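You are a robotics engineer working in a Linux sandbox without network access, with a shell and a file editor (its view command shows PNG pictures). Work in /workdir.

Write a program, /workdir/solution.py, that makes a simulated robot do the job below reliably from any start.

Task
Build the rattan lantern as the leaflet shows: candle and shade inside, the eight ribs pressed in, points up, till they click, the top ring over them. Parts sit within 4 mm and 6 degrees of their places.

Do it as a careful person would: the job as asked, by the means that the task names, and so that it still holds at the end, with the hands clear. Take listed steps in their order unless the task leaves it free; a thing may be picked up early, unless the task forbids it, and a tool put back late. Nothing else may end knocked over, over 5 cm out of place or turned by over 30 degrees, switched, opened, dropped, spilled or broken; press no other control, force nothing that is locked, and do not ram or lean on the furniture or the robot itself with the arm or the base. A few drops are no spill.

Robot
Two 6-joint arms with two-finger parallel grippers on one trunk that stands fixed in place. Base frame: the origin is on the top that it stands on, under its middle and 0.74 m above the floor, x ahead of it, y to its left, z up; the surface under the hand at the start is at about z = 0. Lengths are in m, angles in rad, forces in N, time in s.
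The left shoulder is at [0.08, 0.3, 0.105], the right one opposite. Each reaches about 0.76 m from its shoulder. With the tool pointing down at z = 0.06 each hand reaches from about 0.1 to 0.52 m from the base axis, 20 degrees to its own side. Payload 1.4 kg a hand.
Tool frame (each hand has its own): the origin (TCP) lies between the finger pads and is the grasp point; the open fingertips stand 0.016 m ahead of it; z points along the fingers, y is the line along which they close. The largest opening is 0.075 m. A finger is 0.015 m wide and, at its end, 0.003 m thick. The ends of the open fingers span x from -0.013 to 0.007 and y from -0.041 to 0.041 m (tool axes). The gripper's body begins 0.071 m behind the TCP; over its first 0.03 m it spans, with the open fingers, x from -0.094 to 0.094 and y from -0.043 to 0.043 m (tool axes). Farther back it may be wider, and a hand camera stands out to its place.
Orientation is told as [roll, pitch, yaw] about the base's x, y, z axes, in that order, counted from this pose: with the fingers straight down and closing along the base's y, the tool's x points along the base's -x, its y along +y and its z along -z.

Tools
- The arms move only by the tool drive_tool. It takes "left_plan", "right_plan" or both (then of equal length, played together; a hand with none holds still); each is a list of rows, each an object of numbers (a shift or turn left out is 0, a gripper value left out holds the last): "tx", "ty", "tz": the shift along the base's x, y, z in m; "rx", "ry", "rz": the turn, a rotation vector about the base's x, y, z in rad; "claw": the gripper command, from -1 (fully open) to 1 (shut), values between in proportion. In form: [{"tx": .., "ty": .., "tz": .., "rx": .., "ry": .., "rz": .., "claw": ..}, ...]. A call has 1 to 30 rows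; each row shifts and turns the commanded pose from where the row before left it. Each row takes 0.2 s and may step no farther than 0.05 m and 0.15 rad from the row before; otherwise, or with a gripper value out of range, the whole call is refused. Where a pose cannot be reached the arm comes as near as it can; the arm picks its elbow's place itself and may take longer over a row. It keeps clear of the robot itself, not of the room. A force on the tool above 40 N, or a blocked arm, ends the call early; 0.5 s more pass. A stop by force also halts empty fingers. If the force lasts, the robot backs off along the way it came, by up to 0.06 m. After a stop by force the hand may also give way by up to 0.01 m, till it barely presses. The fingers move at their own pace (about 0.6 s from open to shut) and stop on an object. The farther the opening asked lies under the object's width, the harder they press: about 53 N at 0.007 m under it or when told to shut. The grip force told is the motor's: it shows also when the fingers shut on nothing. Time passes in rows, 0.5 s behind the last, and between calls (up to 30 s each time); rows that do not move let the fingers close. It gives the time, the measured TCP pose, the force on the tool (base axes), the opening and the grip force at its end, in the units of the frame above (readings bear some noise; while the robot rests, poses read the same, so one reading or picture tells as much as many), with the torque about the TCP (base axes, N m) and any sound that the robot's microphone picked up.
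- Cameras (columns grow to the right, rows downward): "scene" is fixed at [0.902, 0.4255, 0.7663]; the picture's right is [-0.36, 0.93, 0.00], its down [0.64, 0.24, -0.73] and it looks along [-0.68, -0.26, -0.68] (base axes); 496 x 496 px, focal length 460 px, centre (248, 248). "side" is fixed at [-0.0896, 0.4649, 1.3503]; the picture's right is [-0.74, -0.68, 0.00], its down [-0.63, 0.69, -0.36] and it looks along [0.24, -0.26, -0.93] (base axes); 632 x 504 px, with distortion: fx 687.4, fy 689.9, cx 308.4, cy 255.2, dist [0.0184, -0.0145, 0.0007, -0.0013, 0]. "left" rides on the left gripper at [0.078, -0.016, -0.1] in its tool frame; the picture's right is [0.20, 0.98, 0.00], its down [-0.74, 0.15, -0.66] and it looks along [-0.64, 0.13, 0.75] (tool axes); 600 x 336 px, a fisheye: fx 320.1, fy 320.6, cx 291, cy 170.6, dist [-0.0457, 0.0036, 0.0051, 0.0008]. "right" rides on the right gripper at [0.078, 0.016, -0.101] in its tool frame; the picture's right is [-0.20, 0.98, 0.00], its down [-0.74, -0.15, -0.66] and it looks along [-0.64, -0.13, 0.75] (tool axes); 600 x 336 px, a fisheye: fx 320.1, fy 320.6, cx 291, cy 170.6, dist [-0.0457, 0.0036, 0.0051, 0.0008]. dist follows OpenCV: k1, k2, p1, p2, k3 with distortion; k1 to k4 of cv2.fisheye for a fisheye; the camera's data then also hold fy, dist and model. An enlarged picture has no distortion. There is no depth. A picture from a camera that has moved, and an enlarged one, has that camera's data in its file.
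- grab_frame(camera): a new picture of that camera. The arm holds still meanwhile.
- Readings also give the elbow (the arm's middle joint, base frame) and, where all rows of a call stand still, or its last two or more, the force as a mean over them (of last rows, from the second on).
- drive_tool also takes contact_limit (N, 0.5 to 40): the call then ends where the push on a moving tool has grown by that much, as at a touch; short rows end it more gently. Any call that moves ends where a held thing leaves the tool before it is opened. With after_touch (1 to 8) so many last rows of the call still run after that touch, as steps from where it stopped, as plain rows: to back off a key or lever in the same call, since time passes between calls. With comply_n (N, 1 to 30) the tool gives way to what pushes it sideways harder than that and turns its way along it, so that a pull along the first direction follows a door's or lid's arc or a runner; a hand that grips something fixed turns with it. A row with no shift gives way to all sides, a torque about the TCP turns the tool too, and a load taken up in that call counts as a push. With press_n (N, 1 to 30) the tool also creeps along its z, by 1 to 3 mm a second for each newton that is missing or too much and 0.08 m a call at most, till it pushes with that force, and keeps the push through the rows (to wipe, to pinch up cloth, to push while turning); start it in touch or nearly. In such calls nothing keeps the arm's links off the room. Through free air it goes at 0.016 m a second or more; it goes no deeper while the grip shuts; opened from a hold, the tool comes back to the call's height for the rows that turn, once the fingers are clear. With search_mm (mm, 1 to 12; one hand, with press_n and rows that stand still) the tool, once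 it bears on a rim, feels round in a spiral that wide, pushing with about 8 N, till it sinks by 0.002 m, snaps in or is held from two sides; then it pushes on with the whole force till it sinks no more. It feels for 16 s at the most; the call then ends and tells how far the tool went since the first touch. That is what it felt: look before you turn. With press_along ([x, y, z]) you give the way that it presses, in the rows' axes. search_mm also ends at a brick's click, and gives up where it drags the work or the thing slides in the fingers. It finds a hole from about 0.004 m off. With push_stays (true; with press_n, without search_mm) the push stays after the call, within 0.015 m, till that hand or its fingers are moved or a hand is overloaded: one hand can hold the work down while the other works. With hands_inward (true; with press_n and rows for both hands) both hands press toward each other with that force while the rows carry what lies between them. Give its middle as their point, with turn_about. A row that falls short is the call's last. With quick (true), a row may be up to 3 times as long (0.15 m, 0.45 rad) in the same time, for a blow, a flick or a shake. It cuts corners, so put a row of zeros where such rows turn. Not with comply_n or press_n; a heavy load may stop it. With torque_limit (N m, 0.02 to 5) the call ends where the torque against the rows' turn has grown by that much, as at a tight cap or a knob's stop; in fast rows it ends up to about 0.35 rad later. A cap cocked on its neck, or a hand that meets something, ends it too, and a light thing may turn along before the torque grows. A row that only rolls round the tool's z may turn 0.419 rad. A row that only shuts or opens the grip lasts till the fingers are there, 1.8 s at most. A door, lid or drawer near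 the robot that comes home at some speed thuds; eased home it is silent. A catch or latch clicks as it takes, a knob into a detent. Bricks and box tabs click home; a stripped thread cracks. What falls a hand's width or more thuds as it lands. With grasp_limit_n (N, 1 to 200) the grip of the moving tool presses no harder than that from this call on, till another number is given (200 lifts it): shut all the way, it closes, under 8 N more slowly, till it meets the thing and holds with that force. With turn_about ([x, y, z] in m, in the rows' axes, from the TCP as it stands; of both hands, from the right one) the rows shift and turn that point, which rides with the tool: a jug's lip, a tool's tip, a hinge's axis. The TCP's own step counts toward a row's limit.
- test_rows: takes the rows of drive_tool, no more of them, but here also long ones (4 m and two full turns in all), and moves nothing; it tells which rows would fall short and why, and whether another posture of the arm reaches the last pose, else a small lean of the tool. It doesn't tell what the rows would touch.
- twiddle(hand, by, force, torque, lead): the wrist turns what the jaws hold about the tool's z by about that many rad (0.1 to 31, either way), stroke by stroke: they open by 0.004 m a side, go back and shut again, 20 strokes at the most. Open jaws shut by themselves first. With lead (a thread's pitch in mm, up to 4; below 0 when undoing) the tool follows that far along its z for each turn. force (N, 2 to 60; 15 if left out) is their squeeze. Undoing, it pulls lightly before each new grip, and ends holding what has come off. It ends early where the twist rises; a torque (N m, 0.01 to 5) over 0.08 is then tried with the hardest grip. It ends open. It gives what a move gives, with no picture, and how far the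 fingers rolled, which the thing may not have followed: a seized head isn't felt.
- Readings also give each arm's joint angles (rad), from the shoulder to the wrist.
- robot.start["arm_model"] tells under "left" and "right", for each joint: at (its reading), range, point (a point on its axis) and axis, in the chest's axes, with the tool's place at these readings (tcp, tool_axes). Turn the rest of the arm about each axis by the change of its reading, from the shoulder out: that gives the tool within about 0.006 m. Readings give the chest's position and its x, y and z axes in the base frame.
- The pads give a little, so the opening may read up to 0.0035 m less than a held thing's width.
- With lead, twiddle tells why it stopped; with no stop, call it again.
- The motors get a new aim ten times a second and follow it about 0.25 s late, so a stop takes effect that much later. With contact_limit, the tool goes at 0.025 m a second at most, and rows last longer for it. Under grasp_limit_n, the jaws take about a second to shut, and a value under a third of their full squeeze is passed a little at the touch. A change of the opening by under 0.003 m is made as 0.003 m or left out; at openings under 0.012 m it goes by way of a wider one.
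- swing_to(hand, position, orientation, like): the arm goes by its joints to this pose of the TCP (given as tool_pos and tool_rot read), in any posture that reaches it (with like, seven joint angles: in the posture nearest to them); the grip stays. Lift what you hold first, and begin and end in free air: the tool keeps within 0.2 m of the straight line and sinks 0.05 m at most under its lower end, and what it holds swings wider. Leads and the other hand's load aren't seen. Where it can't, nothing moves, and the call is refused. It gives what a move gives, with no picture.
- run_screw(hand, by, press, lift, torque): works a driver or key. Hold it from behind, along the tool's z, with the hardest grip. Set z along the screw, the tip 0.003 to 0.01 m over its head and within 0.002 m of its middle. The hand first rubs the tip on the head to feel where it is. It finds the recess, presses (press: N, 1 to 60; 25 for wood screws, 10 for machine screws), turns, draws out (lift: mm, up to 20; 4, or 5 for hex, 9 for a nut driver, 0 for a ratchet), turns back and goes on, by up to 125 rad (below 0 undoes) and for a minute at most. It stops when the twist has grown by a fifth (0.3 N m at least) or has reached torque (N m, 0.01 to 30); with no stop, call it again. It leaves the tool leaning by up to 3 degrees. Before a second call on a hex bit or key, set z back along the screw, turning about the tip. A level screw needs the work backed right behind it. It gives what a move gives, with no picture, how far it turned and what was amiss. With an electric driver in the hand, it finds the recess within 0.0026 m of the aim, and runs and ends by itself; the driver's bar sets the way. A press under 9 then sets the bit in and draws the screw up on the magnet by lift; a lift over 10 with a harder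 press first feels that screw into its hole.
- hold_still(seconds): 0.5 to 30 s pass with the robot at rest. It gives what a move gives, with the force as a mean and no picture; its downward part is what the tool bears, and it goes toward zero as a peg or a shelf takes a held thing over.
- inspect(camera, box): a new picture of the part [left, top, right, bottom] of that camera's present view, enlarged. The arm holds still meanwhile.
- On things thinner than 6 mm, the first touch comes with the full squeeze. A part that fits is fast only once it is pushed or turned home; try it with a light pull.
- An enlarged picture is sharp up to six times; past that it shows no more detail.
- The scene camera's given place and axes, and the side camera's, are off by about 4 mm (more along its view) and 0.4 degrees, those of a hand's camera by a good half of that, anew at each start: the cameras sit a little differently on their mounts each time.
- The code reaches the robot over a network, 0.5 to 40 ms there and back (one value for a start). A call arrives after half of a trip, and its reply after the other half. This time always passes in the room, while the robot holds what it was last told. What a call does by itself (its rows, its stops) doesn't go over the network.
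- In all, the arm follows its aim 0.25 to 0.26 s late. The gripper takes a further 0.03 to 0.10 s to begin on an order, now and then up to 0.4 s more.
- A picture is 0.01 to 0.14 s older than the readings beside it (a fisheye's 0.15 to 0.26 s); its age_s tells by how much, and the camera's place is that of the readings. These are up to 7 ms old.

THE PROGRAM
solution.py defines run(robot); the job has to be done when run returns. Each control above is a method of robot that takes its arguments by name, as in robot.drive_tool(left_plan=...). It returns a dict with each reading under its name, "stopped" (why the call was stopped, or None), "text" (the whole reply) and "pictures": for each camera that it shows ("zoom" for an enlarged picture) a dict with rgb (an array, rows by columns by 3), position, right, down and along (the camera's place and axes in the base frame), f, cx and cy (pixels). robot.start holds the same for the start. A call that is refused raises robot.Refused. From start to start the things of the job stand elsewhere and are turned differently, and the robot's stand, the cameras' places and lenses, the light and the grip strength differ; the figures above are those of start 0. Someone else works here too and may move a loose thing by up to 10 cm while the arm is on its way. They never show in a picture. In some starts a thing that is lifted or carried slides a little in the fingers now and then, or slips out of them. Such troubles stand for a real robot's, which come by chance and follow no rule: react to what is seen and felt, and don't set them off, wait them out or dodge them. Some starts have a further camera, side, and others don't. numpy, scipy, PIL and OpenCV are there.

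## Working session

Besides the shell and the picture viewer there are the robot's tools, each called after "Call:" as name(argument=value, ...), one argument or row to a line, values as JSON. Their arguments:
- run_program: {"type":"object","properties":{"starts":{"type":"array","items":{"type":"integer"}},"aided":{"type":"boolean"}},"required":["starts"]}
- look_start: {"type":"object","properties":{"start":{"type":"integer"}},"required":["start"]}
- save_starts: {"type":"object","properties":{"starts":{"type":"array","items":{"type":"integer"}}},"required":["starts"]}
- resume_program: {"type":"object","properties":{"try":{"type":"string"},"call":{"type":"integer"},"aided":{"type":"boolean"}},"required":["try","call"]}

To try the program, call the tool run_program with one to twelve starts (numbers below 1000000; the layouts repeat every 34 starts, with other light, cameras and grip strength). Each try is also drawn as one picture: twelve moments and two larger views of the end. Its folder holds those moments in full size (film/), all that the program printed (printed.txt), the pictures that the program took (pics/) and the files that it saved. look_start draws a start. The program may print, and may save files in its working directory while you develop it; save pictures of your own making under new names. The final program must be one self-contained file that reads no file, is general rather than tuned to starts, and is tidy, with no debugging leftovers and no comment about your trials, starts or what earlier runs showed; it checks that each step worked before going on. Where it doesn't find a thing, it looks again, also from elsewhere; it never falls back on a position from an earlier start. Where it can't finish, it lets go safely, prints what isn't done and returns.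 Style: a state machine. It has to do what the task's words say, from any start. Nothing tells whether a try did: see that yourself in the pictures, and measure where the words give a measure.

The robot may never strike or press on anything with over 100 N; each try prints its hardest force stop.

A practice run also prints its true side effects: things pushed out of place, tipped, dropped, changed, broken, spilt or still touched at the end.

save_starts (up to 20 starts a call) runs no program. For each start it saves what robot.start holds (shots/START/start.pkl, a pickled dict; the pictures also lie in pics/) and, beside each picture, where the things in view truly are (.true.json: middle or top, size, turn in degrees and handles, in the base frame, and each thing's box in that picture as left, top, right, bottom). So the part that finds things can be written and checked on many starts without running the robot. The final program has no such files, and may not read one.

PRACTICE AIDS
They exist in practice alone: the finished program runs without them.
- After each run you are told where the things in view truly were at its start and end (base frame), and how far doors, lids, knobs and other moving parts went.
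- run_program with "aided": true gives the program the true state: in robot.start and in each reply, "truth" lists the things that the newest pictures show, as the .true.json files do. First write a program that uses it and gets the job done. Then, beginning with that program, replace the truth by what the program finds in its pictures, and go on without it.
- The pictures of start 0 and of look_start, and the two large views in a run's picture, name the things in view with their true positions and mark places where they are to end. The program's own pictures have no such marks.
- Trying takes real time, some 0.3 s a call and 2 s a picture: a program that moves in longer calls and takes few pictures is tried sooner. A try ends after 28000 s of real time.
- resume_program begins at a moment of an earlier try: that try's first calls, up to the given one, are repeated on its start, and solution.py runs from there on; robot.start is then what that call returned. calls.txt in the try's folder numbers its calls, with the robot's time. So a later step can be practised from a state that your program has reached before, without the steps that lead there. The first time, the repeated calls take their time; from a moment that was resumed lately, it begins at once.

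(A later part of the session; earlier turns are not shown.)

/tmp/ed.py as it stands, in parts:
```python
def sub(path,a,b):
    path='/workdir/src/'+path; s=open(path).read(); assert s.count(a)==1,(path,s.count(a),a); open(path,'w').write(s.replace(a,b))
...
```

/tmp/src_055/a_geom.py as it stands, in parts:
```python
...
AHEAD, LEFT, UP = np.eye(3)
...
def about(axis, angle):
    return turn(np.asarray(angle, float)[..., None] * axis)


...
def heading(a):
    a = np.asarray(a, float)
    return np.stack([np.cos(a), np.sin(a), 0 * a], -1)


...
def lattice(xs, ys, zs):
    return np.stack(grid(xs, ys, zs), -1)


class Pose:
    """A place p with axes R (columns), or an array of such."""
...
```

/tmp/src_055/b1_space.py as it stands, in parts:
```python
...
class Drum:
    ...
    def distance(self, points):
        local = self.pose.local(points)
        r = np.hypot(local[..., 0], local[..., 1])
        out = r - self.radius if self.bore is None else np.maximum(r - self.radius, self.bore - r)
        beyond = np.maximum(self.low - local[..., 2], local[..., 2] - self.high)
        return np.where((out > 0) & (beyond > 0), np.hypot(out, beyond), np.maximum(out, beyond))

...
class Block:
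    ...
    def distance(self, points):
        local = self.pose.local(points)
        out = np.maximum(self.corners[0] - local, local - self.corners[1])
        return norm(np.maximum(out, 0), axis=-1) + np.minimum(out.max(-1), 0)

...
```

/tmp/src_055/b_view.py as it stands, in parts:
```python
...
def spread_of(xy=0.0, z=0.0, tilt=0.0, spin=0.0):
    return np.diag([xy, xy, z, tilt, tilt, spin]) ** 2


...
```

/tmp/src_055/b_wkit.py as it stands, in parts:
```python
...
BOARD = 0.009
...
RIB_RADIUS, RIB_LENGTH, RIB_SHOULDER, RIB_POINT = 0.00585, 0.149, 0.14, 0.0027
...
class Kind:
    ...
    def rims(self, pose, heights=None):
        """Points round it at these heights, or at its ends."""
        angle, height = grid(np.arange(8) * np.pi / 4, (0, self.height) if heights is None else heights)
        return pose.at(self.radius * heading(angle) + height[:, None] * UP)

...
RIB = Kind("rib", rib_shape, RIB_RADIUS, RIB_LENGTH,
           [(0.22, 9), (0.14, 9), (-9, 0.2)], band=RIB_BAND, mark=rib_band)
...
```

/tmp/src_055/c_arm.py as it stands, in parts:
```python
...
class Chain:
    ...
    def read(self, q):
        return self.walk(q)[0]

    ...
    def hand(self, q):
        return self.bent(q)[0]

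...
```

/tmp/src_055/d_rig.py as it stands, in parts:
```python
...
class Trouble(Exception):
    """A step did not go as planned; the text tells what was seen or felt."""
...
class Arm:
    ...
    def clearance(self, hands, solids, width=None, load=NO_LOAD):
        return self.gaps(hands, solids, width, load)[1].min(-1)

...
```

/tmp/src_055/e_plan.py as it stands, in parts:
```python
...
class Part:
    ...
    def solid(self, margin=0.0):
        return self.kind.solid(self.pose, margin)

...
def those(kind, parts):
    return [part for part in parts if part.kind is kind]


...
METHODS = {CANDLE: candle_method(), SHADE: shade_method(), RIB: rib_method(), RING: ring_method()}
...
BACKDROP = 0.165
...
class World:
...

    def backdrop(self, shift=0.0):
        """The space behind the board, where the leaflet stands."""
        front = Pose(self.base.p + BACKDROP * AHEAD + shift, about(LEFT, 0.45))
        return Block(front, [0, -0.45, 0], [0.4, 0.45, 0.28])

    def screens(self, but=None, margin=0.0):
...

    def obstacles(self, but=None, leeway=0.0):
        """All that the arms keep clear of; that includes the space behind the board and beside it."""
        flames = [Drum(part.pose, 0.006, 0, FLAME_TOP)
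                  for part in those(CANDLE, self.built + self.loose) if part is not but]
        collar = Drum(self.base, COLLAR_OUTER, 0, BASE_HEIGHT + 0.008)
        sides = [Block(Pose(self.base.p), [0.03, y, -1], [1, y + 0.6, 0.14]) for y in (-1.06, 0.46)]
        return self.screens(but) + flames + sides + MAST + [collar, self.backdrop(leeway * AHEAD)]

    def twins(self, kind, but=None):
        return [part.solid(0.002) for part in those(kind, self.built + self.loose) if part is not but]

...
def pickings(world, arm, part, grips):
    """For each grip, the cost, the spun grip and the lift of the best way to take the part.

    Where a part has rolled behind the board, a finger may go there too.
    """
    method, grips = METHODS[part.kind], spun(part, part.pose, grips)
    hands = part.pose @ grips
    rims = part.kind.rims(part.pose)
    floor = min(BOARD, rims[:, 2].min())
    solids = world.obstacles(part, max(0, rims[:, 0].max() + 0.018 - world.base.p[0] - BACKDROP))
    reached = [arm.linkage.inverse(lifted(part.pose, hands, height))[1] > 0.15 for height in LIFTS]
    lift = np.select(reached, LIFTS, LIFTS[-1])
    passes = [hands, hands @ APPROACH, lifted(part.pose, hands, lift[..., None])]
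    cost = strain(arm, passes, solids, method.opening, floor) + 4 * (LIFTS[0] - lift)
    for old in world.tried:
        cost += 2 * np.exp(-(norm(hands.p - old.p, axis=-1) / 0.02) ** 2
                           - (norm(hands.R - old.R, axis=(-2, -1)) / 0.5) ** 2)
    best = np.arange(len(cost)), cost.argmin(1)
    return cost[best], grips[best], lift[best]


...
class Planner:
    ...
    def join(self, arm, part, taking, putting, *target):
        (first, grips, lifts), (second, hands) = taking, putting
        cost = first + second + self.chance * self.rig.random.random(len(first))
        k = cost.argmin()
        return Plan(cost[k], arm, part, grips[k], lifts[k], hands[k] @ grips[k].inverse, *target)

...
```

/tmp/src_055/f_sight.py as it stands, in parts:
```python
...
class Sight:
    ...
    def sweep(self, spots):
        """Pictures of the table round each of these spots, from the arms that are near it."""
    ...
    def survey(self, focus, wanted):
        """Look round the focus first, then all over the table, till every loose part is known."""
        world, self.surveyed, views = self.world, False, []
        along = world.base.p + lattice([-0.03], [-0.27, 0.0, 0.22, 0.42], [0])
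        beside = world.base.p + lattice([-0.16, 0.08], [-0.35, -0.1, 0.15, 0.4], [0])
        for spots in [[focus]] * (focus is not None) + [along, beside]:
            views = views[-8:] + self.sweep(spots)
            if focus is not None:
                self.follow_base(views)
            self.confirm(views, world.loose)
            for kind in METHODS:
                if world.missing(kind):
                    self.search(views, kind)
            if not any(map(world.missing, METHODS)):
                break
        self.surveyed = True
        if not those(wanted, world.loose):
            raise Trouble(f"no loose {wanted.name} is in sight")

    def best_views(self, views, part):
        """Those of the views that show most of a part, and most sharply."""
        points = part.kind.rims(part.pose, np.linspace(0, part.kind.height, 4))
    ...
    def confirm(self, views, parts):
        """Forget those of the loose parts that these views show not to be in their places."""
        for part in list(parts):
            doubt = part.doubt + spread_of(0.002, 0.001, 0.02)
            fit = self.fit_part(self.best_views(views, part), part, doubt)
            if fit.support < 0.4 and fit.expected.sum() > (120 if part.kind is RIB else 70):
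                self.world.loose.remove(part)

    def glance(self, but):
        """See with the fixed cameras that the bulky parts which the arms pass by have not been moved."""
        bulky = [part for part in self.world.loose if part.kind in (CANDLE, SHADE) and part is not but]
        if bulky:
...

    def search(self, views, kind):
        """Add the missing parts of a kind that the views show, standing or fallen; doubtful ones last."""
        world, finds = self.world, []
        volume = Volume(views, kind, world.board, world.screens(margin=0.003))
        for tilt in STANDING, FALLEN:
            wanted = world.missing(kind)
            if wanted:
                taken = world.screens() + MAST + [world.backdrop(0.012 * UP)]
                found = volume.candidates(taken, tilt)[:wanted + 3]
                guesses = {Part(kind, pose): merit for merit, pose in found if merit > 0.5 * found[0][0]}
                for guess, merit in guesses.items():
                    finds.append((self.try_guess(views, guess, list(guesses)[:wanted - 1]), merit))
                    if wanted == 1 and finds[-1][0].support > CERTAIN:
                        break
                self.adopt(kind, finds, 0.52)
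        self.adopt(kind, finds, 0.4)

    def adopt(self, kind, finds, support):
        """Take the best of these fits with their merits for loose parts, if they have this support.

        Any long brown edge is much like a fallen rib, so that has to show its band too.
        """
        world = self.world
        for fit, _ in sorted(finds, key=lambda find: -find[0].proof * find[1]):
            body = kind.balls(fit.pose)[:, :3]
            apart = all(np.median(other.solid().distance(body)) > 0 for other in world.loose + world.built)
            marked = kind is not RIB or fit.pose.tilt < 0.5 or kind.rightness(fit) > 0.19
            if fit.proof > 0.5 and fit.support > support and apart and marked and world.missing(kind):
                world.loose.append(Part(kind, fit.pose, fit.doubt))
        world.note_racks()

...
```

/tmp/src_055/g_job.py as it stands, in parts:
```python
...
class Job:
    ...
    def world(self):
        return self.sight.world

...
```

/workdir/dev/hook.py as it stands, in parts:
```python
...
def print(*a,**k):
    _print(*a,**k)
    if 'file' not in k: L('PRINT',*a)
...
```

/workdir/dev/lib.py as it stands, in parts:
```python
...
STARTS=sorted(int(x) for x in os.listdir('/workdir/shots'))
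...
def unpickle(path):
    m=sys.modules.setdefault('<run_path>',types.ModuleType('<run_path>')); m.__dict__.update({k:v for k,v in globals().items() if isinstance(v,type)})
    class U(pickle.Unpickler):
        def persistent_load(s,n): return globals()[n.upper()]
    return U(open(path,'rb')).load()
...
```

```bash
cd /workdir; python - <<'E'
exec(open('dev/lib.py').read())
np.set_printoptions(precision=3,suppress=True,linewidth=200)
for n in STARTS[:34]:
    T={}
    for f in sorted(glob.glob(f'/workdir/shots/{n}/pics/*.true.json')):
        for t in json.load(open(f))['things']: T[t['name']]=t
    b=np.array(T['lantern base']['centre'])
    s=''
    for k,t in T.items():
        if k in('cane rib','lantern base','battery candle','woven shade','top ring'): continue
        c=np.array(t.get('centre',t.get('top')))-b
        s+=f" | {k[-12:]} {c[0]:.2f},{c[1]:.2f}"
    print(n,b[:2],s)
for k,t in T.items(): print(t)
E
```

```text
0 [0.32 0.15]  | n work board 0.02,0.00 | leaflet 0.31,0.08 | work t-shirt 0.15,0.55
1 [0.32 0.15]  | n work board 0.02,0.00 | leaflet 0.27,-0.01 | work t-shirt 0.15,0.55
2 [0.32 0.15]  | n work board 0.02,0.00 | leaflet 0.31,0.07 | work t-shirt 0.15,0.55
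3 [0.32 0.15]  | n work board 0.02,0.00 | leaflet 0.28,-0.08 | work t-shirt 0.15,0.55
4 [0.32 0.15]  | leaflet 0.31,0.09 | n work board 0.02,0.00 | work t-shirt 0.15,0.55
5 [0.32 0.15]  | n work board 0.02,0.00 | leaflet 0.31,0.06 | work t-shirt 0.15,0.55
6 [0.32 0.15]  | leaflet 0.29,0.08 | n work board 0.02,0.00 | work t-shirt 0.15,0.55
7 [0.32 0.15]  | n work board 0.02,0.00 | leaflet 0.30,0.02 | work t-shirt 0.15,0.55
8 [0.32 0.15]  | n work board 0.02,0.00 | leaflet 0.29,-0.06 | work t-shirt 0.15,0.55
9 [0.32 0.15]  | n work board 0.02,0.00 | leaflet 0.28,0.04 | work t-shirt 0.15,0.55
10 [0.32 0.15]  | leaflet 0.28,0.05 | n work board 0.02,0.00 | work t-shirt 0.15,0.55
11 [0.32 0.15]  | leaflet 0.29,0.06 | n work board 0.02,0.00 | work t-shirt 0.15,0.55
12 [ 0.32 -0.15]  | work t-shirt 0.15,0.55 | n work board 0.02,0.00
13 [0.32 0.15]  | n work board 0.02,0.00 | leaflet 0.29,0.03 | work t-shirt 0.15,0.55
14 [0.32 0.15]  | n work board 0.02,0.00 | leaflet 0.30,-0.03 | work t-shirt 0.15,0.55
15 [0.32 0.15]  | n work board 0.02,0.00 | leaflet 0.29,-0.06 | work t-shirt 0.15,0.55 |  bottom flap -0.18,0.24
16 [0.32 0.15]  | n work board 0.02,0.00 | leaflet 0.28,-0.00 | work t-shirt 0.15,0.55
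17 [0.32 0.15]  | n work board 0.02,0.00 | leaflet 0.29,-0.05 | work t-shirt 0.15,0.55
18 [0.32 0.15]  | n work board 0.02,0.00 | leaflet 0.30,-0.01 | work t-shirt 0.15,0.55
19 [0.32 0.1 ]  | n work board 0.02,0.00 | leaflet 0.28,-0.02 | work t-shirt 0.15,0.55
20 [0.32 0.15]  | leaflet 0.30,0.10 | n work board 0.02,0.00 | work t-shirt 0.15,0.55
21 [0.32 0.15]  | leaflet 0.29,0.06 | n work board 0.02,0.00 | work t-shirt 0.15,0.55
22 [0.32 0.15]  | n work board 0.02,0.00 | leaflet 0.31,0.00 | work t-shirt 0.15,0.55
23 [0.32 0.15]  | n work board 0.02,0.00 | leaflet 0.30,-0.04 | work t-shirt 0.15,0.55
24 [0.32 0.15]  | leaflet 0.29,0.05 | n work board 0.02,0.00 | work t-shirt 0.15,0.55
25 [0.32 0.15]  | n work board 0.02,0.00 | leaflet 0.29,-0.06 | work t-shirt 0.15,0.55
26 [0.27 0.15]  | n work board 0.02,0.00 | leaflet 0.32,-0.02 | work t-shirt 0.15,0.55
27 [0.32 0.15]  | n work board 0.02,0.00 | leaflet 0.30,0.04 | work t-shirt 0.15,0.55
28 [0.32 0.05]  | leaflet 0.31,0.05 | work t-shirt 0.15,0.55 | n work board 0.02,0.00
29 [0.32 0.05]  | work t-shirt 0.15,0.55 | n work board 0.02,0.00 | leaflet 0.28,-0.06
30 [0.32 0.15]  | n work board 0.02,0.00 | leaflet 0.28,-0.06 | work t-shirt 0.15,0.55
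31 [0.32 0.15]  | n work board 0.02,0.00 | leaflet 0.30,-0.05 | work t-shirt 0.15,0.55
32 [0.32 0.15]  | n work board 0.02,0.00 | leaflet 0.30,-0.04 | work t-shirt 0.15,0.55
33 [0.32 0.15]  | leaflet 0.29,0.08 | n work board 0.02,0.00 | work t-shirt 0.15,0.55
{'name': 'battery candle', 'centre': [0.255, 0.366, 0.047], 'size': [0.046, 0.046, 0.075], 'yaw': -115.0, 'tilt': 0, 'foot_top_z': [0.009, 0.084], 'box': [199, 327, 228, 375]}
{'name': 'woven shade', 'centre': [0.274, 0.506, 0.062], 'size': [0.092, 0.092, 0.105], 'yaw': -147.0, 'tilt': 0, 'foot_top_z': [0.009, 0.114], 'box': [99, 321, 167, 411]}
{'name': 'top ring', 'centre': [0.395, 0.345, 0.017], 'size': [0.147, 0.147, 0.016], 'yaw': -90.0, 'tilt': 0, 'foot_top_z': [0.009, 0.025], 'box': [129, 320, 212, 360]}
{'name': 'cane rib', 'centre': [0.37, -0.205, 0.084], 'size': [0.012, 0.012, 0.149], 'yaw': -90.0, 'tilt': 0, 'foot_top_z': [0.009, 0.158], 'box': [364, 213, 371, 266]}
{'name': 'lantern base', 'centre': [0.32, 0.15, 0.024], 'size': [0.148, 0.148, 0.029], 'yaw': -90.0, 'tilt': 0, 'foot_top_z': [0.009, 0.038], 'box': [239, 300, 292, 338]}
{'name': 'leaflet', 'centre': [0.606, 0.233, 0.133], 'size': [0.42, 0.193, 0.265], 'yaw': -92.0, 'tilt': 0, 'foot_top_z': [0.0, 0.265], 'box': [30, 166, 257, 346]}
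{'name': 'lantern work board', 'centre': [0.34, 0.15, 0.018], 'size': [0.82, 0.3, 0.035], 'yaw': -90.0, 'tilt': 0, 'foot_top_z': [0.0, 0.035], 'box': [33, 261, 446, 436]}
{'name': 'teal work t-shirt', 'centre': [0.466, 0.698, 0.046], 'corners': [[0.568, 0.794, 0.015], [0.371, 0.779, 0.005], [0.349, 0.653, 0.01], [0.552, 0.612, 0.068]], 'top_z': 0.141, 'own_corners': [[0.509, 0.797, 0.002], [0.49, 0.765, 0.002], [0.426, 0.795, 0.031], [0.44, 0.794, 0.004]], 'lies_open': 0.12, 'neck': [0.445, 0.64, 0.079], 'box': [-20, 314, 33, 436]}
```

```bash
cd /workdir; cat dev/hook.py; cat dev/drop.py dev/plant.py dev/skip.py dev/opt.py; cat build.sh
```

```text
# ================= dev hooks
import pickle,sys,types,time,os,traceback
_T0=time.time(); _LOG=open('log.txt','w'); _N=[0]; _TAG=['']; _OPT=dict(STOP=None,NOSIDE=False,RESUME=None,VIEWS=False)
exec(open('/workdir/dev/opt.py').read())
def L(*a): print(f'[{time.time()-_T0:4.0f} c{_N[0]}]',*a,file=_LOG,flush=True)
def mm(x): return np.round(np.asarray(x)*1e3,1).tolist()
class Counting:
    def __init__(s,robot): s.r=robot; s.start=robot.start; s.Refused=robot.Refused
    def __getattr__(s,k):
        f=getattr(s.r,k)
        def g(**kw):
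            _N[0]+=1; r=f(**kw)
            if k!='drive_tool' and r.get('heard'): L('   !! x',r.get('heard'),k)
            if k=='test_rows' and 'fall short' in r['text']: L('   !! t short',r['text'][:250])
            if k=='drive_tool':
                sd='left' if 'left_plan' in kw else 'right'; s.last=r
                if r.get('heard') or r['stopped'] or 'out of reach' in r['text']: L('   !!',sd,r.get('heard'),r['stopped'],r[sd+'_force'],r['text'][r['text'].find('_elbow'):][:900] if r['stopped'] or 'out of reach' in r['text'] else '')
            return r
        return g
def _mod():
    m=sys.modules.setdefault('<run_path>',types.ModuleType('<run_path>')); m.__dict__.update({k:v for k,v in globals().items() if isinstance(v,(type,types.FunctionType))})
class _P(pickle.Pickler):
    def persistent_id(s,o): return o.name if isinstance(o,Kind) else None
class _U(pickle.Unpickler):
    def persistent_load(s,n): return globals()[n.upper()]
def _keep(job,name):
    _mod(); r=job.rig.robot; job.rig.robot=None
    _P(open(f'st_{_N[0]}_{name}.pkl','wb')).dump((job,_N[0],name)); job.rig.robot=r
_K=[0]
def _draw(fit,k):
    v=fit.views[k]; im=v.rgb.copy()
    for t in fit.traces():
        if t.index==k:
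            for u in t.uv: cv2.circle(im,tuple(int(a) for a in np.round(u*8)),10,(0,255,255),-1,cv2.LINE_AA,3)
    cv2.putText(im,f'{v.name} {fit.seen[k]:.0f}/{fit.expected[k]}',(3,im.shape[0]-8),0,.7,(255,255,0),2)
    return im
_fi=Fit.__init__
def _fit(s,views,shape,pose,doubt,*a,**k):
    _fi(s,views,shape,pose,doubt,*a,**k); _K[0]+=1; nm=shape.__name__.replace('_shape','')
    if not doubt.any(): d=carried=views[0].pose.gap(s.poses()[1]); txt=f'eye {mm(norm(d[:3]))} {mm(norm(d[3:]))}'
    else: txt=f'at {mm(s.pose.p)} d {mm(s.pose.p-pose.p)} tilt {np.round(np.degrees(s.pose.z[:2]),1).tolist()} sd {mm(np.sqrt(s.doubt.diagonal()[:4]))}'
    L(f'   f{_K[0]} {nm} {s.support:.2f}',' '.join(f'{v.name[:2]}{int(a)}/{int(b)}' for v,a,b in zip(views,s.seen,s.expected) if b or len(views)<5),txt)
    if len(views)<=5:
        for k in range(len(views)): cv2.imwrite(f'f{_K[0]:03d}_{nm}_{k}.jpg',_draw(s,k)[...,::-1],[1,80])
Fit.__init__=_fit
def _wrap(cls,name,before=None,after=None):
    f=getattr(cls,name)
    def g(s,*a,**k):
        if before: before(s,*a,**k)
        r=f(s,*a,**k)
        if after: after(s,r,*a,**k)
        return r
    g.__name__=name; setattr(cls,name,g)
class _Stop(BaseException): pass
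def _state(name):
    def b(s):
        L('STATE',name,s.plan.part.kind.name+' '+s.plan.arm.side+f' w{mm(s.plan.arm.width)}' if s.plan and name!='choose' else '')
        if name in('choose','survey','carry','align','insert'): _keep(s,name)
        if _OPT['STOP'] and _OPT['STOP'](s,name): raise _Stop()
    return b
for _n in 'begin calibrate survey choose approach grasp carry align insert press release check reopen lay_aside recover finish give_up'.split(): _wrap(Job,_n,_state(_n))
_wrap(Job,'choose',None,lambda s,r: s.plan and r==s.approach and L(f'  plan c{s.plan.cost:.1f} {s.plan.arm.side} part {mm(s.plan.part.pose.p)} lean {180-np.degrees(s.plan.grip.tilt):.0f} lift {s.plan.lift} goal {mm(s.plan.goal.p-s.world.base.p)} seat {s.plan.seat is not None} q',np.degrees(s.plan.arm.linkage.inverse(s.plan.goal@s.plan.grip)[0]).round().tolist()))
def _rel(job,v): return mm(v@about(UP,bearing(job.plan.goal.p-job.plan.arm.foot)))
_wrap(Job,'miss',None,lambda s,r,stop,sure: L('  miss rtz',_rel(s,s.plan.part.pose.p-s.plan.goal.p-stop),'turn',round(np.degrees(r[1]),1)))
_JOB=[None]
def _mv(s,r,*goals,**k):
    j=_JOB[0]; ex=f' part rtz {_rel(j,(s.hand@j.held).p-j.plan.goal.p)}' if j.held is not None and k.get('touching') else ''
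    L(f'   mv {s.side[0]} err',mm(s.hand.p-goals[-1].p),'lag',mm(s.lag),'F',s.rig.robot.last[s.side+'_force'],ex)
_wrap(Arm,'move',None,_mv)
_wrap(Arm,'travel',None,lambda s,r,goal,*a,**k: L(f'   tr {s.side[0]} {r} to',mm(goal.p),'err',mm(s.hand.p-goal.p)))
_wrap(Volume,'candidates',None,lambda s,r,*a,**k: L('   cand',s.kind.name,[(round(float(m),2),np.round(p.p*1e3).astype(int).tolist(),round(np.degrees(p.tilt))) for m,p in r[:11 if s.kind is RIB else 4]]))
def _sv(s,views,parts):
    if _OPT['VIEWS'] and len(views)>2:
        import copy; _mod(); vs=[copy.copy(v) for v in views]
        for v in vs: v.log=None; v.__dict__.pop('clear',None)
        _P(open(f'views_{_N[0]}.pkl','wb')).dump((vs,s.world))
        if _OPT['VIEWS']=='stop': raise _Stop()
_wrap(Sight,'confirm',_sv)
_wrap(Sight,'refind',None,lambda s,r,arm,part,first=False: L('  refind',first,mm(r)))
_print=print
def print(*a,**k):
    _print(*a,**k)
    if 'file' not in k: L('PRINT',*a)
def run(robot):
    robot=Counting(robot)
    if _OPT['NOSIDE']: robot.start['pictures'].pop('side',None)
    if _OPT['RESUME']:
        _mod(); job,_N[0],name=_U(open(_OPT['RESUME'],'rb')).load(); job.rig.robot=robot; job.__dict__.setdefault('reopened',[])
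    else: job,name=Job(robot),'begin'
    _JOB[0]=job
    try: job.run(getattr(job,name))
    except _Stop: print('stopped')
    except Exception: print(traceback.format_exc()[-900:])
    print(f'{time.time()-_T0:.0f} s, {_N[0]} calls')

_wrap(Sight,'settle_base',lambda s: L('base before',mm(s.world.base.p),np.degrees(bearing(s.world.base.R[:,0])).round(2),mm(np.sqrt(s.base_doubt.diagonal()))),lambda s,r: L('base after',mm(s.world.base.p),np.degrees(bearing(s.world.base.R[:,0])).round(2)))
_run0=run
def run(robot):
    _run0(robot); import resource; L('RSS',resource.getrusage(0).ru_maxrss//1024)
_rt=Kind.rightness
def _rightness(s,fit):
    r=_rt(s,fit)
    if s.mark and fit.pose.tilt>1: L(f'   rightness {r:.2f} own {fit.boldness(s.mark):.2f}')
    return r
Kind.rightness=_rightness
_wrap(Job,'slip_off_edge',None,lambda s,r,h: L('  edge err',mm(s.plan.arm.hand.p-r.p),mm(s.plan.arm.width)))
_wrap(Sight,'follow_base',None,lambda s,r,v: L('  base now',mm(s.world.base.p)))

# ===== injected drops
_R=np.random.default_rng(int(time.time()*1e6)%2**32+os.getpid()); _D=dict(armed=None,seen=set(),state='')
def _arm_drop(job):
    key=len(job.world.built); kind=job.plan.part.kind.name
    _D['armed']=None
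    if key not in _D['seen'] or _OPT.get('AGAIN'):
        _D['seen'].add(key)
        if _R.random()<_OPT['DROP'].get(kind,0): _D['armed']='grasp' if _R.random()<_OPT.get('LIFT',0.3) else 'carry'
for _n in 'choose approach grasp carry align recover'.split():
    def _b(s,_n=_n):
        _D['state']=_n
        if _n=='grasp' or (_n=='carry' and _OPT['RESUME'] and not _D['seen']): _arm_drop(s)
    _wrap(Job,_n,_b)
_call=Rig.call
def _dcall(s,control,**k):
    j=_JOB[0]
    if control=='drive_tool' and _D['armed']==_D['state'] and j.held is not None and len(k.get(j.plan.arm.side+'_plan',[]))>4:
        arm=j.plan.arm; rows=k[arm.side+'_plan']; N=len(rows)
        _D['armed']=None; n=min(max(int(N*_R.uniform(*_OPT.get('WHEN',(0.3,1.05)))),1),N); rows=rows[:n]
        for row in rows: arm.aim=arm.aim.nudged(np.array([row[x] for x in ROW_KEYS]))
        rows[-1]['claw']=float(np.clip(1-2*(arm.width+0.012)/OPEN_WIDTH,-1,1))
        r=_call(s,control,**{arm.side+'_plan':rows}); p=j.in_hand().pose
        if r['stopped']: arm.aim=arm.reading
        print('DROP',j.plan.part.kind.name,_D['state'],n,N,np.round((p.p-j.world.base.p)*1e3).tolist())
        arm.grip(0); raise Trouble('dropped')
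    return _call(s,control,**k)
Rig.call=_dcall

# ===== planted ribs
_R2=np.random.default_rng(int(time.time()*1e6)%2**32+os.getpid()); _WANT=list(_OPT['PLANT']); _SEEN=set()
def _target(job,what):
    body=dict(mast=MAST[0],**{s:a.plinth for s,a in job.rig.arms.items()})
    while True:
        a=np.pi/2+_R2.normal(0,0.45); go=-heading(a-np.pi/2); mid=np.array([0.2,_R2.uniform(-0.42,0.42),0.006])
        for k in range(130):
            pts=mid+np.outer(np.linspace(-0.5,0.5,25)*RIB_LENGTH,heading(a))
            hit=[n for n,b in body.items() if b.distance(pts).min()<0.009]
            if hit: break
            mid=mid+0.002*go
        if hit==[what] and mid[0]>0.0 and mid[1]>-0.3:
            d=heading(a+np.pi*_R2.integers(2)); R=np.c_[np.cross(UP,d),UP,d]; R=np.c_[np.cross(R[:,1],d),R[:,1],d]
            return Pose(mid-RIB_LENGTH/2*d+0.012*UP,R)
_carry=Job.carry
def carry(s):
    key=len(s.world.built); plan=s.plan; arm=plan.arm
    if plan.part.kind is RIB and key not in _SEEN and _WANT and plan.seat is not None and s.in_hand().pose.tilt<0.5:
        _SEEN.add(key); grip=s.held.inverse
        for what in _WANT:
            for k in range(60):
                goal=_target(s,what); hands=goal@spun(plan.part,goal,grip[None])
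                cost=strain(arm,[hands,hands.shifted(0.04*UP)],s.world.obstacles(plan.part),0.03,0.0)[0]
                if cost.min()<4: break
            else: continue
            hand=hands[0][cost.argmin()]
            s.travel(hand.shifted(0.04*UP)); s.check_grip(); arm.move(hand,step=0.01,touching=True); arm.grip(0.028); _WANT.remove(what)
            print('PLANT',what,np.round(RIB.middle(goal)[:2]*1e3).tolist())
            arm.move(hand.shifted(0.04*UP)); arm.grip(0); raise Trouble('dropped')
    return _carry(s)
Job.carry=carry

# ===== skipped presses and a false missing click
_R3=np.random.default_rng(int(time.time()*1e6)%2**32+os.getpid()); _FAKE=[_R3.random()<_OPT['FAKE']]
_ins=Job.insert
def insert(s):
    nxt=_ins(s)
    if nxt==s.press and _R3.random()<_OPT['SKIP']: print('SKIP'); return s.release
    return nxt
Job.insert=insert
_ch=Job.choose
def choose(s):
    if _FAKE[0] and len(those(RIB,s.world.built))==8:
        _FAKE[0]=False; s.rig.clicks-=1; s.clicks-=1; print('FAKE')
    return _ch(s)
Job.choose=choose
_OPT.update(SKIP=0.5,FAKE=0.4)
#!/bin/bash
# usage: build.sh [extra files appended]
cd /workdir; cat src/*.py "$@" > solution.py
```

```bash
cd /workdir; ls -d runs/054* | head -20; ls runs/054_*/st_*choose.pkl | head -30 | tail -12; sed -n 1,80p src/b1_space.py; sed -n 1,155p src/b_wkit.py
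```

```text
runs/054_start3401
runs/054_start3408
runs/054_start3412
runs/054_start3418
runs/054_start3426
runs/054_start3429
runs/054_start5104
runs/054_start5120
runs/054_start3401/st_92_choose.pkl
runs/054_start3401/st_956_choose.pkl
runs/054_start3408/st_127_choose.pkl
runs/054_start3408/st_180_choose.pkl
runs/054_start3408/st_231_choose.pkl
runs/054_start3408/st_298_choose.pkl
runs/054_start3408/st_344_choose.pkl
runs/054_start3408/st_371_choose.pkl
runs/054_start3408/st_420_choose.pkl
runs/054_start3408/st_445_choose.pkl
runs/054_start3408/st_497_choose.pkl
runs/054_start3408/st_524_choose.pkl
# ---------------------------------------------------------------- solids
# Each tells how far points lie from it, and which points it hides from an eye.

class Drum:
    """A cylinder along its pose's z, or with a bore a tube."""

    def __init__(self, pose, radius, low, high, bore=None):
        self.pose, self.radius, self.low, self.high, self.bore = pose, radius, low, high, bore

    def distance(self, points):
        local = self.pose.local(points)
        r = np.hypot(local[..., 0], local[..., 1])
        out = r - self.radius if self.bore is None else np.maximum(r - self.radius, self.bore - r)
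        beyond = np.maximum(self.low - local[..., 2], local[..., 2] - self.high)
        return np.where((out > 0) & (beyond > 0), np.hypot(out, beyond), np.maximum(out, beyond))

    def hides(self, points, eye):
        start = self.pose.local(points)
        ray = self.pose.local(eye) - start
        ends = (np.array([self.low, self.high]) - start[..., 2:]) / (ray[..., 2:] + 1e-12)
        enter, leave = np.maximum(ends.min(-1), 0), np.minimum(ends.max(-1), 1)

        def radius_at(t):
            return norm(start[..., :2] + t[..., None] * ray[..., :2], axis=-1)

        nearest = -(start * ray)[..., :2].sum(-1) / ((ray[..., :2] ** 2).sum(-1) + 1e-12)
        crossing = (leave > enter) & (radius_at(np.clip(nearest, enter, leave)) < self.radius)
        return crossing & (np.maximum(radius_at(enter), radius_at(leave)) > (self.bore or 0))


class Block:
    def __init__(self, pose, low, high):
        self.pose, self.corners = pose, np.array([low, high], float)

    def distance(self, points):
        local = self.pose.local(points)
        out = np.maximum(self.corners[0] - local, local - self.corners[1])
        return norm(np.maximum(out, 0), axis=-1) + np.minimum(out.max(-1), 0)

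    def hides(self, points, eye):
        start = self.pose.local(points)
        ray = self.pose.local(eye) - start + 1e-12
        first, second = ((corner - start) / ray for corner in self.corners)
        enter, leave = np.minimum(first, second).max(-1), np.maximum(first, second).min(-1)
        return np.minimum(leave, 1) > np.maximum(enter, 0)


class Balls:
    def __init__(self, centres, radii):
        self.centres, self.radii = centres, radii

    def squares(self, points):
        return ((points ** 2).sum(-1, keepdims=True) - 2 * points @ self.centres.T
                + (self.centres ** 2).sum(1))

    def distance(self, points):
        return (np.sqrt(np.abs(self.squares(points))) - self.radii).min(-1)

    def hides(self, points, eye):
        """The last stretch to the eye is left out: that is the camera's own housing."""
        ray, length = unit(eye - points), norm(eye - points, axis=-1, keepdims=True)
        along = ray @ self.centres.T - (ray * points).sum(-1, keepdims=True)
        t = np.clip(along, 0, length - 0.04)
        return (self.squares(points) - 2 * t * along + t * t < (self.radii + 0.003) ** 2).any(-1)


def nearest(solids, points):
    return np.min([solid.distance(points) for solid in solids], axis=0)


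def hidden_by(solids, points, eye):
    hidden = np.zeros((points - eye).shape[:-1], bool)
    for solid in solids:
        hidden |= solid.hides(points, eye)
    return hidden


# ---------------------------------------------------------------- the kit
# A part's pose is the middle of its underside, with z along its axis.

BOARD = 0.009
BASE_RADIUS, BASE_HEIGHT, BASE_HOLE, HOLE_DEPTH = 0.074, 0.0215, 0.00625, 0.013
COLLAR_INNER, COLLAR_OUTER, COLLAR_HEIGHT = 0.0239, 0.0384, 0.0057
HOLES = 0.057 * heading(np.arange(8) * np.pi / 4)
CANDLE_RADIUS, CANDLE_HEIGHT, FLAME_TOP = 0.023, 0.058, 0.075
SHADE_RIM, SHADE_WIRE, SHADE_HEIGHT = 0.043, 0.0025, 0.105
RIB_RADIUS, RIB_LENGTH, RIB_SHOULDER, RIB_POINT = 0.00585, 0.149, 0.14, 0.0027
RIB_BAND = (0.0295, 0.0437)
RING_RADIUS, RING_BORE, RING_HEIGHT, RING_HOLE = 0.074, 0.036, 0.016, 0.0067


def base_shape(pose, eye):
    top, rim = BASE_HEIGHT, BASE_HEIGHT + COLLAR_HEIGHT
    return [*(circle(pose @ Pose(hole), BASE_HOLE, top, 16, LIGHT, 1, 0.0002) for hole in HOLES),
            arc(pose, COLLAR_OUTER, rim, 48, eye, False, RED, -1),
            arc(pose, COLLAR_INNER, rim, 32, eye, True, RED, 1),
            arc(pose, BASE_RADIUS - 0.0002, top - 0.0007, 64, eye, False, WARM, -1),
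            arc(pose, BASE_RADIUS, 0.0006, 48, eye, True, WARM, -1, 0.0005)]


def flame(pose, eye):
    body = Drum(pose, CANDLE_RADIUS, 0, CANDLE_HEIGHT)
    edges = flanks(pose, (0.0034, 0.001), (FLAME_TOP - 0.009, FLAME_TOP - 0.002), 5, eye, WHITE, 1)
    return [edge.only(~body.hides(edge.points, eye)) for edge in edges]


def candle_shape(pose, eye):
    """As the light and the shadows fall, any of its faces may be lighter or darker than the next."""
    bevel, above = 0.0015, pose.local(eye)[2] - CANDLE_HEIGHT
    rim = CANDLE_RADIUS - bevel, CANDLE_HEIGHT - bevel
    edges = [padded(end(pose, *rim, 36, eye, 1, WHITE, 0), bevel, eye),
             end(pose, CANDLE_RADIUS - 0.0003, 0, 24, eye, -1, WHITE, 0),
             *flanks(pose, CANDLE_RADIUS, (0.004, CANDLE_HEIGHT - 0.006), 10, eye, WHITE, 0),
             *flame(pose, eye)]
    if above > 0:
        edges.append(collar(pose, CANDLE_RADIUS - 0.0005, CANDLE_HEIGHT - 0.0005, 36, eye, True, -1,
                            LIGHT, 0, 0.0007))
    return edges


def shade_shape(pose, eye):
    """Its rims are lighter than what is round them, unless it lies and they are in shadow."""
    rims, look = [], (LIGHT, 0 if pose.tilt > 1 else -1)
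    for way, height in (-1, SHADE_WIRE), (1, SHADE_HEIGHT - SHADE_WIRE):
        if way * (pose.local(eye)[2] - height) > 0:
            outer = circle(pose, SHADE_RIM, height, 40, *look)
            rims += outer, Edge(outer.points, outer.along, -outer.outward, *look)
        else:
            rims.append(end(pose, SHADE_RIM, height, 40, eye, way, *look, 0.0008))
    weave = SHADE_RIM + SHADE_WIRE - 0.0003, (0.01, SHADE_HEIGHT - 0.01)
    return [*(padded(rim, SHADE_WIRE, eye) for rim in rims),
            *flanks(pose, *weave, 14, eye, WARM, -1, 0.0006)]


def rib_band(pose, eye):
    return [collar(pose, RIB_RADIUS, RIB_BAND[0], 16, eye, True, 1, PALE, 1, 0.0005),
            collar(pose, RIB_RADIUS + 0.0003, RIB_BAND[1], 16, eye, True, 1, PALE, -1, 0.0005)]


def rib_waist(pose, eye):
    heights = HOLE_DEPTH + 0.002, RIB_BAND[0] - 0.002
    return rib_band(pose, eye) + flanks(pose, RIB_RADIUS, heights, 6, eye, BROWN, -1)


def rib_shape(pose, eye):
    look = eye, BROWN, -1
    return [*rib_waist(pose, eye),
            end(pose, RIB_RADIUS, 0, 16, eye, -1, BROWN, -1, 0.0005),
            end(pose, RIB_POINT, RIB_LENGTH, 12, eye, 1, BROWN, -1),
            *flanks(pose, RIB_RADIUS, (0.001, HOLE_DEPTH), 5, *look),
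            *flanks(pose, RIB_RADIUS, (RIB_BAND[1] + 0.003, 0.09), 9, *look),
            *flanks(pose, RIB_RADIUS, (0.094, RIB_SHOULDER - 0.002), 9, *look),
            *flanks(pose, (RIB_RADIUS, RIB_POINT), (RIB_SHOULDER, RIB_LENGTH), 4, *look)]


def ring_shape(pose, eye):
    if pose.local(eye)[2] < RING_HEIGHT / 2:
        pose = RING.flipped(pose)
    low, high = 0.0012, RING_HEIGHT - 0.0012
    return [*(circle(pose @ Pose(hole), RING_HOLE, RING_HEIGHT, 12, LIGHT, 1, 0.0002) for hole in HOLES),
            arc(pose, RING_RADIUS, high, 64, eye, False, WARM, -1),
            arc(pose, RING_RADIUS, low, 48, eye, True, WARM, -1),
            arc(pose, RING_BORE, high, 40, eye, True, WARM, 1),
            arc(pose, RING_BORE, low, 40, eye, False, WARM, 1)]


@dataclass(eq=False)
class Kind:
    """What a sort of part looks like.

    tint bounds its colour against the board's: log red over green, green over blue, and green.
    Between the heights in band it has another colour; more than lit under its top it is in shadow.
    spin is the doubt of its turn about its axis when it is first seen, if that matters.
    mark is the part of its shape that tells its ends apart, if they differ.
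    """
    name: str
    shape: Callable
    radius: float
    height: float
    tint: list
    bore: float = None
    band: tuple = (0, 0)
    spin: float = 0.0
    lit: float = 9.0
    mark: Callable = None

    def solid(self, pose, margin=0.0):
        bore = self.bore and self.bore - margin
        return Drum(pose, self.radius + margin, -margin, self.height + margin, bore)

    def bulk(self, pose):
        """What it fills as seen from most sides: a deep tube looks solid."""
        return Drum(pose, self.radius, 0, self.height, self.bore if self.height < self.radius else None)

    def middle(self, pose):
        return pose.at(self.height / 2 * UP)

    def flipped(self, pose):
        return pose @ Pose(self.height * UP, about(AHEAD, np.pi))

    def rightness(self, fit):
        """How much bolder its mark shows where the fit has it than end over end."""
        if self.mark is None:
            return 0.0
        return fit.boldness(self.mark) - fit.boldness(lambda pose, eye: self.mark(self.flipped(pose), eye))

    def rims(self, pose, heights=None):
        """Points round it at these heights, or at its ends."""
        angle, height = grid(np.arange(8) * np.pi / 4, (0, self.height) if heights is None else heights)
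        return pose.at(self.radius * heading(angle) + height[:, None] * UP)

    def balls(self, pose):
        """It as balls (x, y, z, radius)."""
        radius = 0.01 if self.bore else self.radius
        heights = np.linspace(radius / 2, self.height - radius / 2, int(self.height / 2.5 / radius) + 2)
        around = np.arange(16) * np.pi / 8 if self.bore else [0]
        angle, height = grid(around, heights)
        centres = (self.radius - radius / 2) * bool(self.bore) * heading(angle) + height[:, None] * UP
        return np.c_[pose.at(centres), np.full(len(centres), radius)]


WOOD = [(0.02, 0.24), (0.07, 0.6), (-0.5, 9)]
BASE = Kind("base", base_shape, BASE_RADIUS, BASE_HEIGHT, WOOD, spin=0.25)
CANDLE = Kind("candle", candle_shape, CANDLE_RADIUS, CANDLE_HEIGHT,
              [(-0.16, 0.05), (-0.3, -0.03), (-0.2, 9)], lit=0.016, mark=flame)
SHADE = Kind("shade", shade_shape, SHADE_RIM + SHADE_WIRE, SHADE_HEIGHT,
             [(-0.06, 0.16), (0.07, 0.6), (-9, 9)], bore=SHADE_RIM - SHADE_WIRE)
RIB = Kind("rib", rib_shape, RIB_RADIUS, RIB_LENGTH,
           [(0.22, 9), (0.14, 9), (-9, 0.2)], band=RIB_BAND, mark=rib_band)
RING = Kind("ring", ring_shape, RING_RADIUS, RING_HEIGHT, WOOD, bore=RING_BORE, spin=0.25)
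```

```bash
cd /workdir; cat > /tmp/reach.py <<'E'
exec(open('dev/lib.py').read())
import re
fs=sorted(glob.glob('runs/054_start3408/st_*_choose.pkl'),key=lambda f:int(re.findall(r'st_(\d+)',f)[0]))
job,n,name=unpickle(fs[-3]); w=job.world; rig=job.rig
print(w.base.p,len(w.built),[p.kind.name for p in w.loose],[a.foot for a in rig.arms.values()])
w.loose=[p for p in w.loose if p.kind is not RIB]
for y in (-0.3,-0.174,-0.1,0.45,0.5):
  row=[]
  for x in (0.5,0.53,0.56,0.585,0.61,0.64):
    cs=[]
    for a in (np.pi/2,-np.pi/2+0.3,np.pi/2-0.3):
        d=heading(a); R=np.c_[np.cross(UP,d),UP,d]; R=np.c_[np.cross(R[:,1],d),R[:,1],d]
        part=Part(RIB,Pose(np.array([x,y,0.006])-RIB_LENGTH/2*d,R),spread_of())
        w.loose.append(part)
        cs.append(min(pickings(w,arm,part,METHODS[RIB].grips)[0].min() for arm in rig.arms.values()))
        w.loose.pop()
    row.append('/'.join(f'{c:.1f}' for c in cs))
  print(y,row)
E
python /tmp/reach.py
```

```text
[0.32 0.15 0.01] 9 ['rib', 'ring'] [array([0.06, 0.3 , 0.  ]), array([ 0.06, -0.3 ,  0.  ])]
-0.3 ['4.0/1.3/inf', 'inf/2.2/inf', 'inf/2.3/inf', 'inf/2.3/inf', 'inf/2.6/inf', 'inf/inf/inf']
-0.174 ['3.2/1.2/1.4', '3.3/1.5/1.7', '3.5/1.7/1.7', '3.8/inf/inf', 'inf/inf/inf', 'inf/inf/inf']
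-0.1 ['3.0/0.5/0.5', '3.3/0.8/0.7', '3.5/1.5/1.0', '3.8/inf/1.4', 'inf/inf/1.6', 'inf/inf/inf']
0.45 ['3.1/1.4/0.5', '3.3/1.5/0.5', '3.4/1.8/0.7', '3.7/inf/0.9', 'inf/inf/1.5', 'inf/inf/1.9']
0.5 ['3.1/1.5/0.4', '3.3/1.7/0.5', '3.4/inf/0.7', '3.7/inf/0.9', 'inf/inf/1.5', 'inf/inf/1.9']
```

```bash
cd /workdir; cp -r src /tmp/src_055b; cat > /tmp/e1.py <<'E'
exec(open('/tmp/ed.py').read())
sub('e_plan.py','''    def backdrop(self, shift=0.0):
        """The space behind the board, where the leaflet stands."""
        front = Pose(self.base.p + BACKDROP * AHEAD + shift, about(LEFT, 0.45))
        return Block(front, [0, -0.45, 0], [0.4, 0.45, 0.28])
''','''    def backdrop(self, shift=0.0, span=(-0.45, 0.45)):
        """The space behind the board, where the leaflet stands."""
        front = Pose(self.base.p + BACKDROP * AHEAD + shift, about(LEFT, 0.45))
        return Block(front, [0, span[0], 0], [0.4, span[1], 0.28])

    def backdrop_round(self, part):
        """That space less room for the fingers at a part that has rolled into it. The leaflet may
        stand right behind the part or, if that has gone far, beside it."""
        x, y, _ = (part.kind.rims(part.pose) - self.base.p).T
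        leeway = max(0, x.max() + 0.018 - BACKDROP)
        inner = self.backdrop(span=(y.max(), 0.45) if y.mean() < 0 else (-0.45, y.min()))
        return [self.backdrop(leeway * AHEAD)] + [inner] * int(leeway > 0.06)
''')
sub('e_plan.py','def obstacles(self, but=None, leeway=0.0):','def obstacles(self, but=None, behind=None):')
sub('e_plan.py','MAST + [collar, self.backdrop(leeway * AHEAD)]','MAST + [collar] + (behind or [self.backdrop()])')
sub('e_plan.py','''    """For each grip, the cost, the spun grip and the lift of the best way to take the part.

    Where a part has rolled behind the board, a finger may go there too.
    """
''','''    """For each grip, the cost, the spun grip and the lift of the best way to take the part."""
''')
sub('e_plan.py','''    rims = part.kind.rims(part.pose)
    floor = min(BOARD, rims[:, 2].min())
    solids = world.obstacles(part, max(0, rims[:, 0].max() + 0.018 - world.base.p[0] - BACKDROP))
''','''    floor = min(BOARD, part.kind.rims(part.pose)[:, 2].min())
    solids = world.obstacles(part, world.backdrop_round(part))
''')
sub('f_sight.py','''        """Look round the focus first, then all over the table, till every loose part is known."""
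''','''        """Look round the focus first, then all over the table, till every loose part is known.

        Only for want of the part that is due does it look behind the board, where much else stands.
        """
''')
sub('f_sight.py','''        self.surveyed = True
        if not those(wanted, world.loose):
''','''        self.surveyed = True
        if not those(wanted, world.loose):
            behind = world.base.p + lattice([BACKDROP], [-0.33, -0.11, 0.11, 0.33], [0])
            self.search(views[-8:] + self.sweep(behind), wanted, 0.06)
        if not those(wanted, world.loose):
''')
sub('f_sight.py','def search(self, views, kind):','def search(self, views, kind, leeway=0.0):')
sub('f_sight.py','[world.backdrop(0.012 * UP)]','[world.backdrop(0.012 * UP + leeway * (UP + AHEAD))]')
sub('f_sight.py','''            apart = all(np.median(other.solid().distance(body)) > 0 for other in world.loose + world.built)
''','''            apart = all(np.median(other.solid().distance(body)) > 0.003
                        for other in world.loose + world.built)
''')
sub('g_job.py','''        self.world.loose.remove(part)
        taken = arm.hand.inverse @ part.pose
''','''        self.world.loose.remove(part)
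        ribs = self.world.twins(RIB, part) if part.kind is RIB else []
        taken = arm.hand.inverse @ part.pose
''') if 0 else None
sub('g_job.py','''        self.world.loose.remove(part)
        taken = arm.hand.inverse @ part.pose
''','''        self.world.loose.remove(part)
        if part.kind is RIB and arm.clearance(arm.hand, [one.solid() for one in self.world.built], 0) < 0:
            raise Trouble("the fingers would close on the lantern")
        taken = arm.hand.inverse @ part.pose
''')
E
python /tmp/e1.py; diff -r /tmp/src_055b src | grep -c '^[<>]'; awk 'length>109' src/*.py; cat dev/brief.py; sed -n 1,148p src/a_geom.py | grep -n "def \|class "
```

```text
43
import sys,re
for d in sys.argv[1:]:
    print('==',d); cur=''
    for l in open(d+'/log.txt'):
        m=re.match(r'\[ *(\d+) c(\d+)\] +(.*)',l)
        if not m: continue
        t,c,x=m.groups()
        if x.startswith('plan'):
            print(cur); g=re.match(r'plan (c\S+) (\w)\w+ part (\[.*?\]) lean (\d+) lift (\S+) goal \[(.*?), (.*?),.*seat (\w)',x).groups()
            import math; cur=f'c{c} {g[0]} {g[1]} ln{g[3]} h{math.degrees(math.atan2(float(g[6]),float(g[5]))):.0f}{"" if g[7]=="T" else " ASIDE"}'
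        elif x.startswith('STATE approach'): cur+=' '+x.split()[2]
        elif x.startswith('miss'): cur+=' m'+','.join(x.split('[')[1].split(']')[0].split(', ')[:2])
        elif x.startswith('refind'): cur+=' r%.0f'%float(x.split()[2])
        elif x.startswith('STATE insert'): cur+=' INS'
        elif x.startswith('STATE survey'): cur+=' SURVEY'
        elif x.startswith('!!'): cur+=' <'+x[3:].split('[')[0].replace(' None','').split(' ',1)[1][:40].strip()+' '+x.split(']')[0].split(',')[-1].strip()+'>'
        elif x.startswith('PRINT'): cur+=f' **c{c} '+x[6:70]+'**'
    print(cur)
28:def turn(v):
37:def about(axis, angle):
41:def turn_of(R):
50:def from_rpy(rpy):
54:def squared_up(M):
59:def unit(v):
63:def skew(v):
67:def heading(a):
72:def bearing(v):
76:def wrap(a, period=2 * np.pi):
80:def swing(a, b):
85:def angle_between(a, b):
89:def grid(*ranges):
94:def lattice(xs, ys, zs):
98:class Pose:
101:    def __init__(self, p, R=np.eye(3)):
107:    def __matmul__(self, other):
110:    def __getitem__(self, index):
114:    def inverse(self):
118:    def z(self):
122:    def tilt(self):
125:    def at(self, local):
129:    def local(self, points):
132:    def shifted(self, d):
135:    def nudged(self, x):
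138:    def gap(self, other):
143:def tool_axes(azimuth, lean, roll=0.0, sideways=0.0):
```

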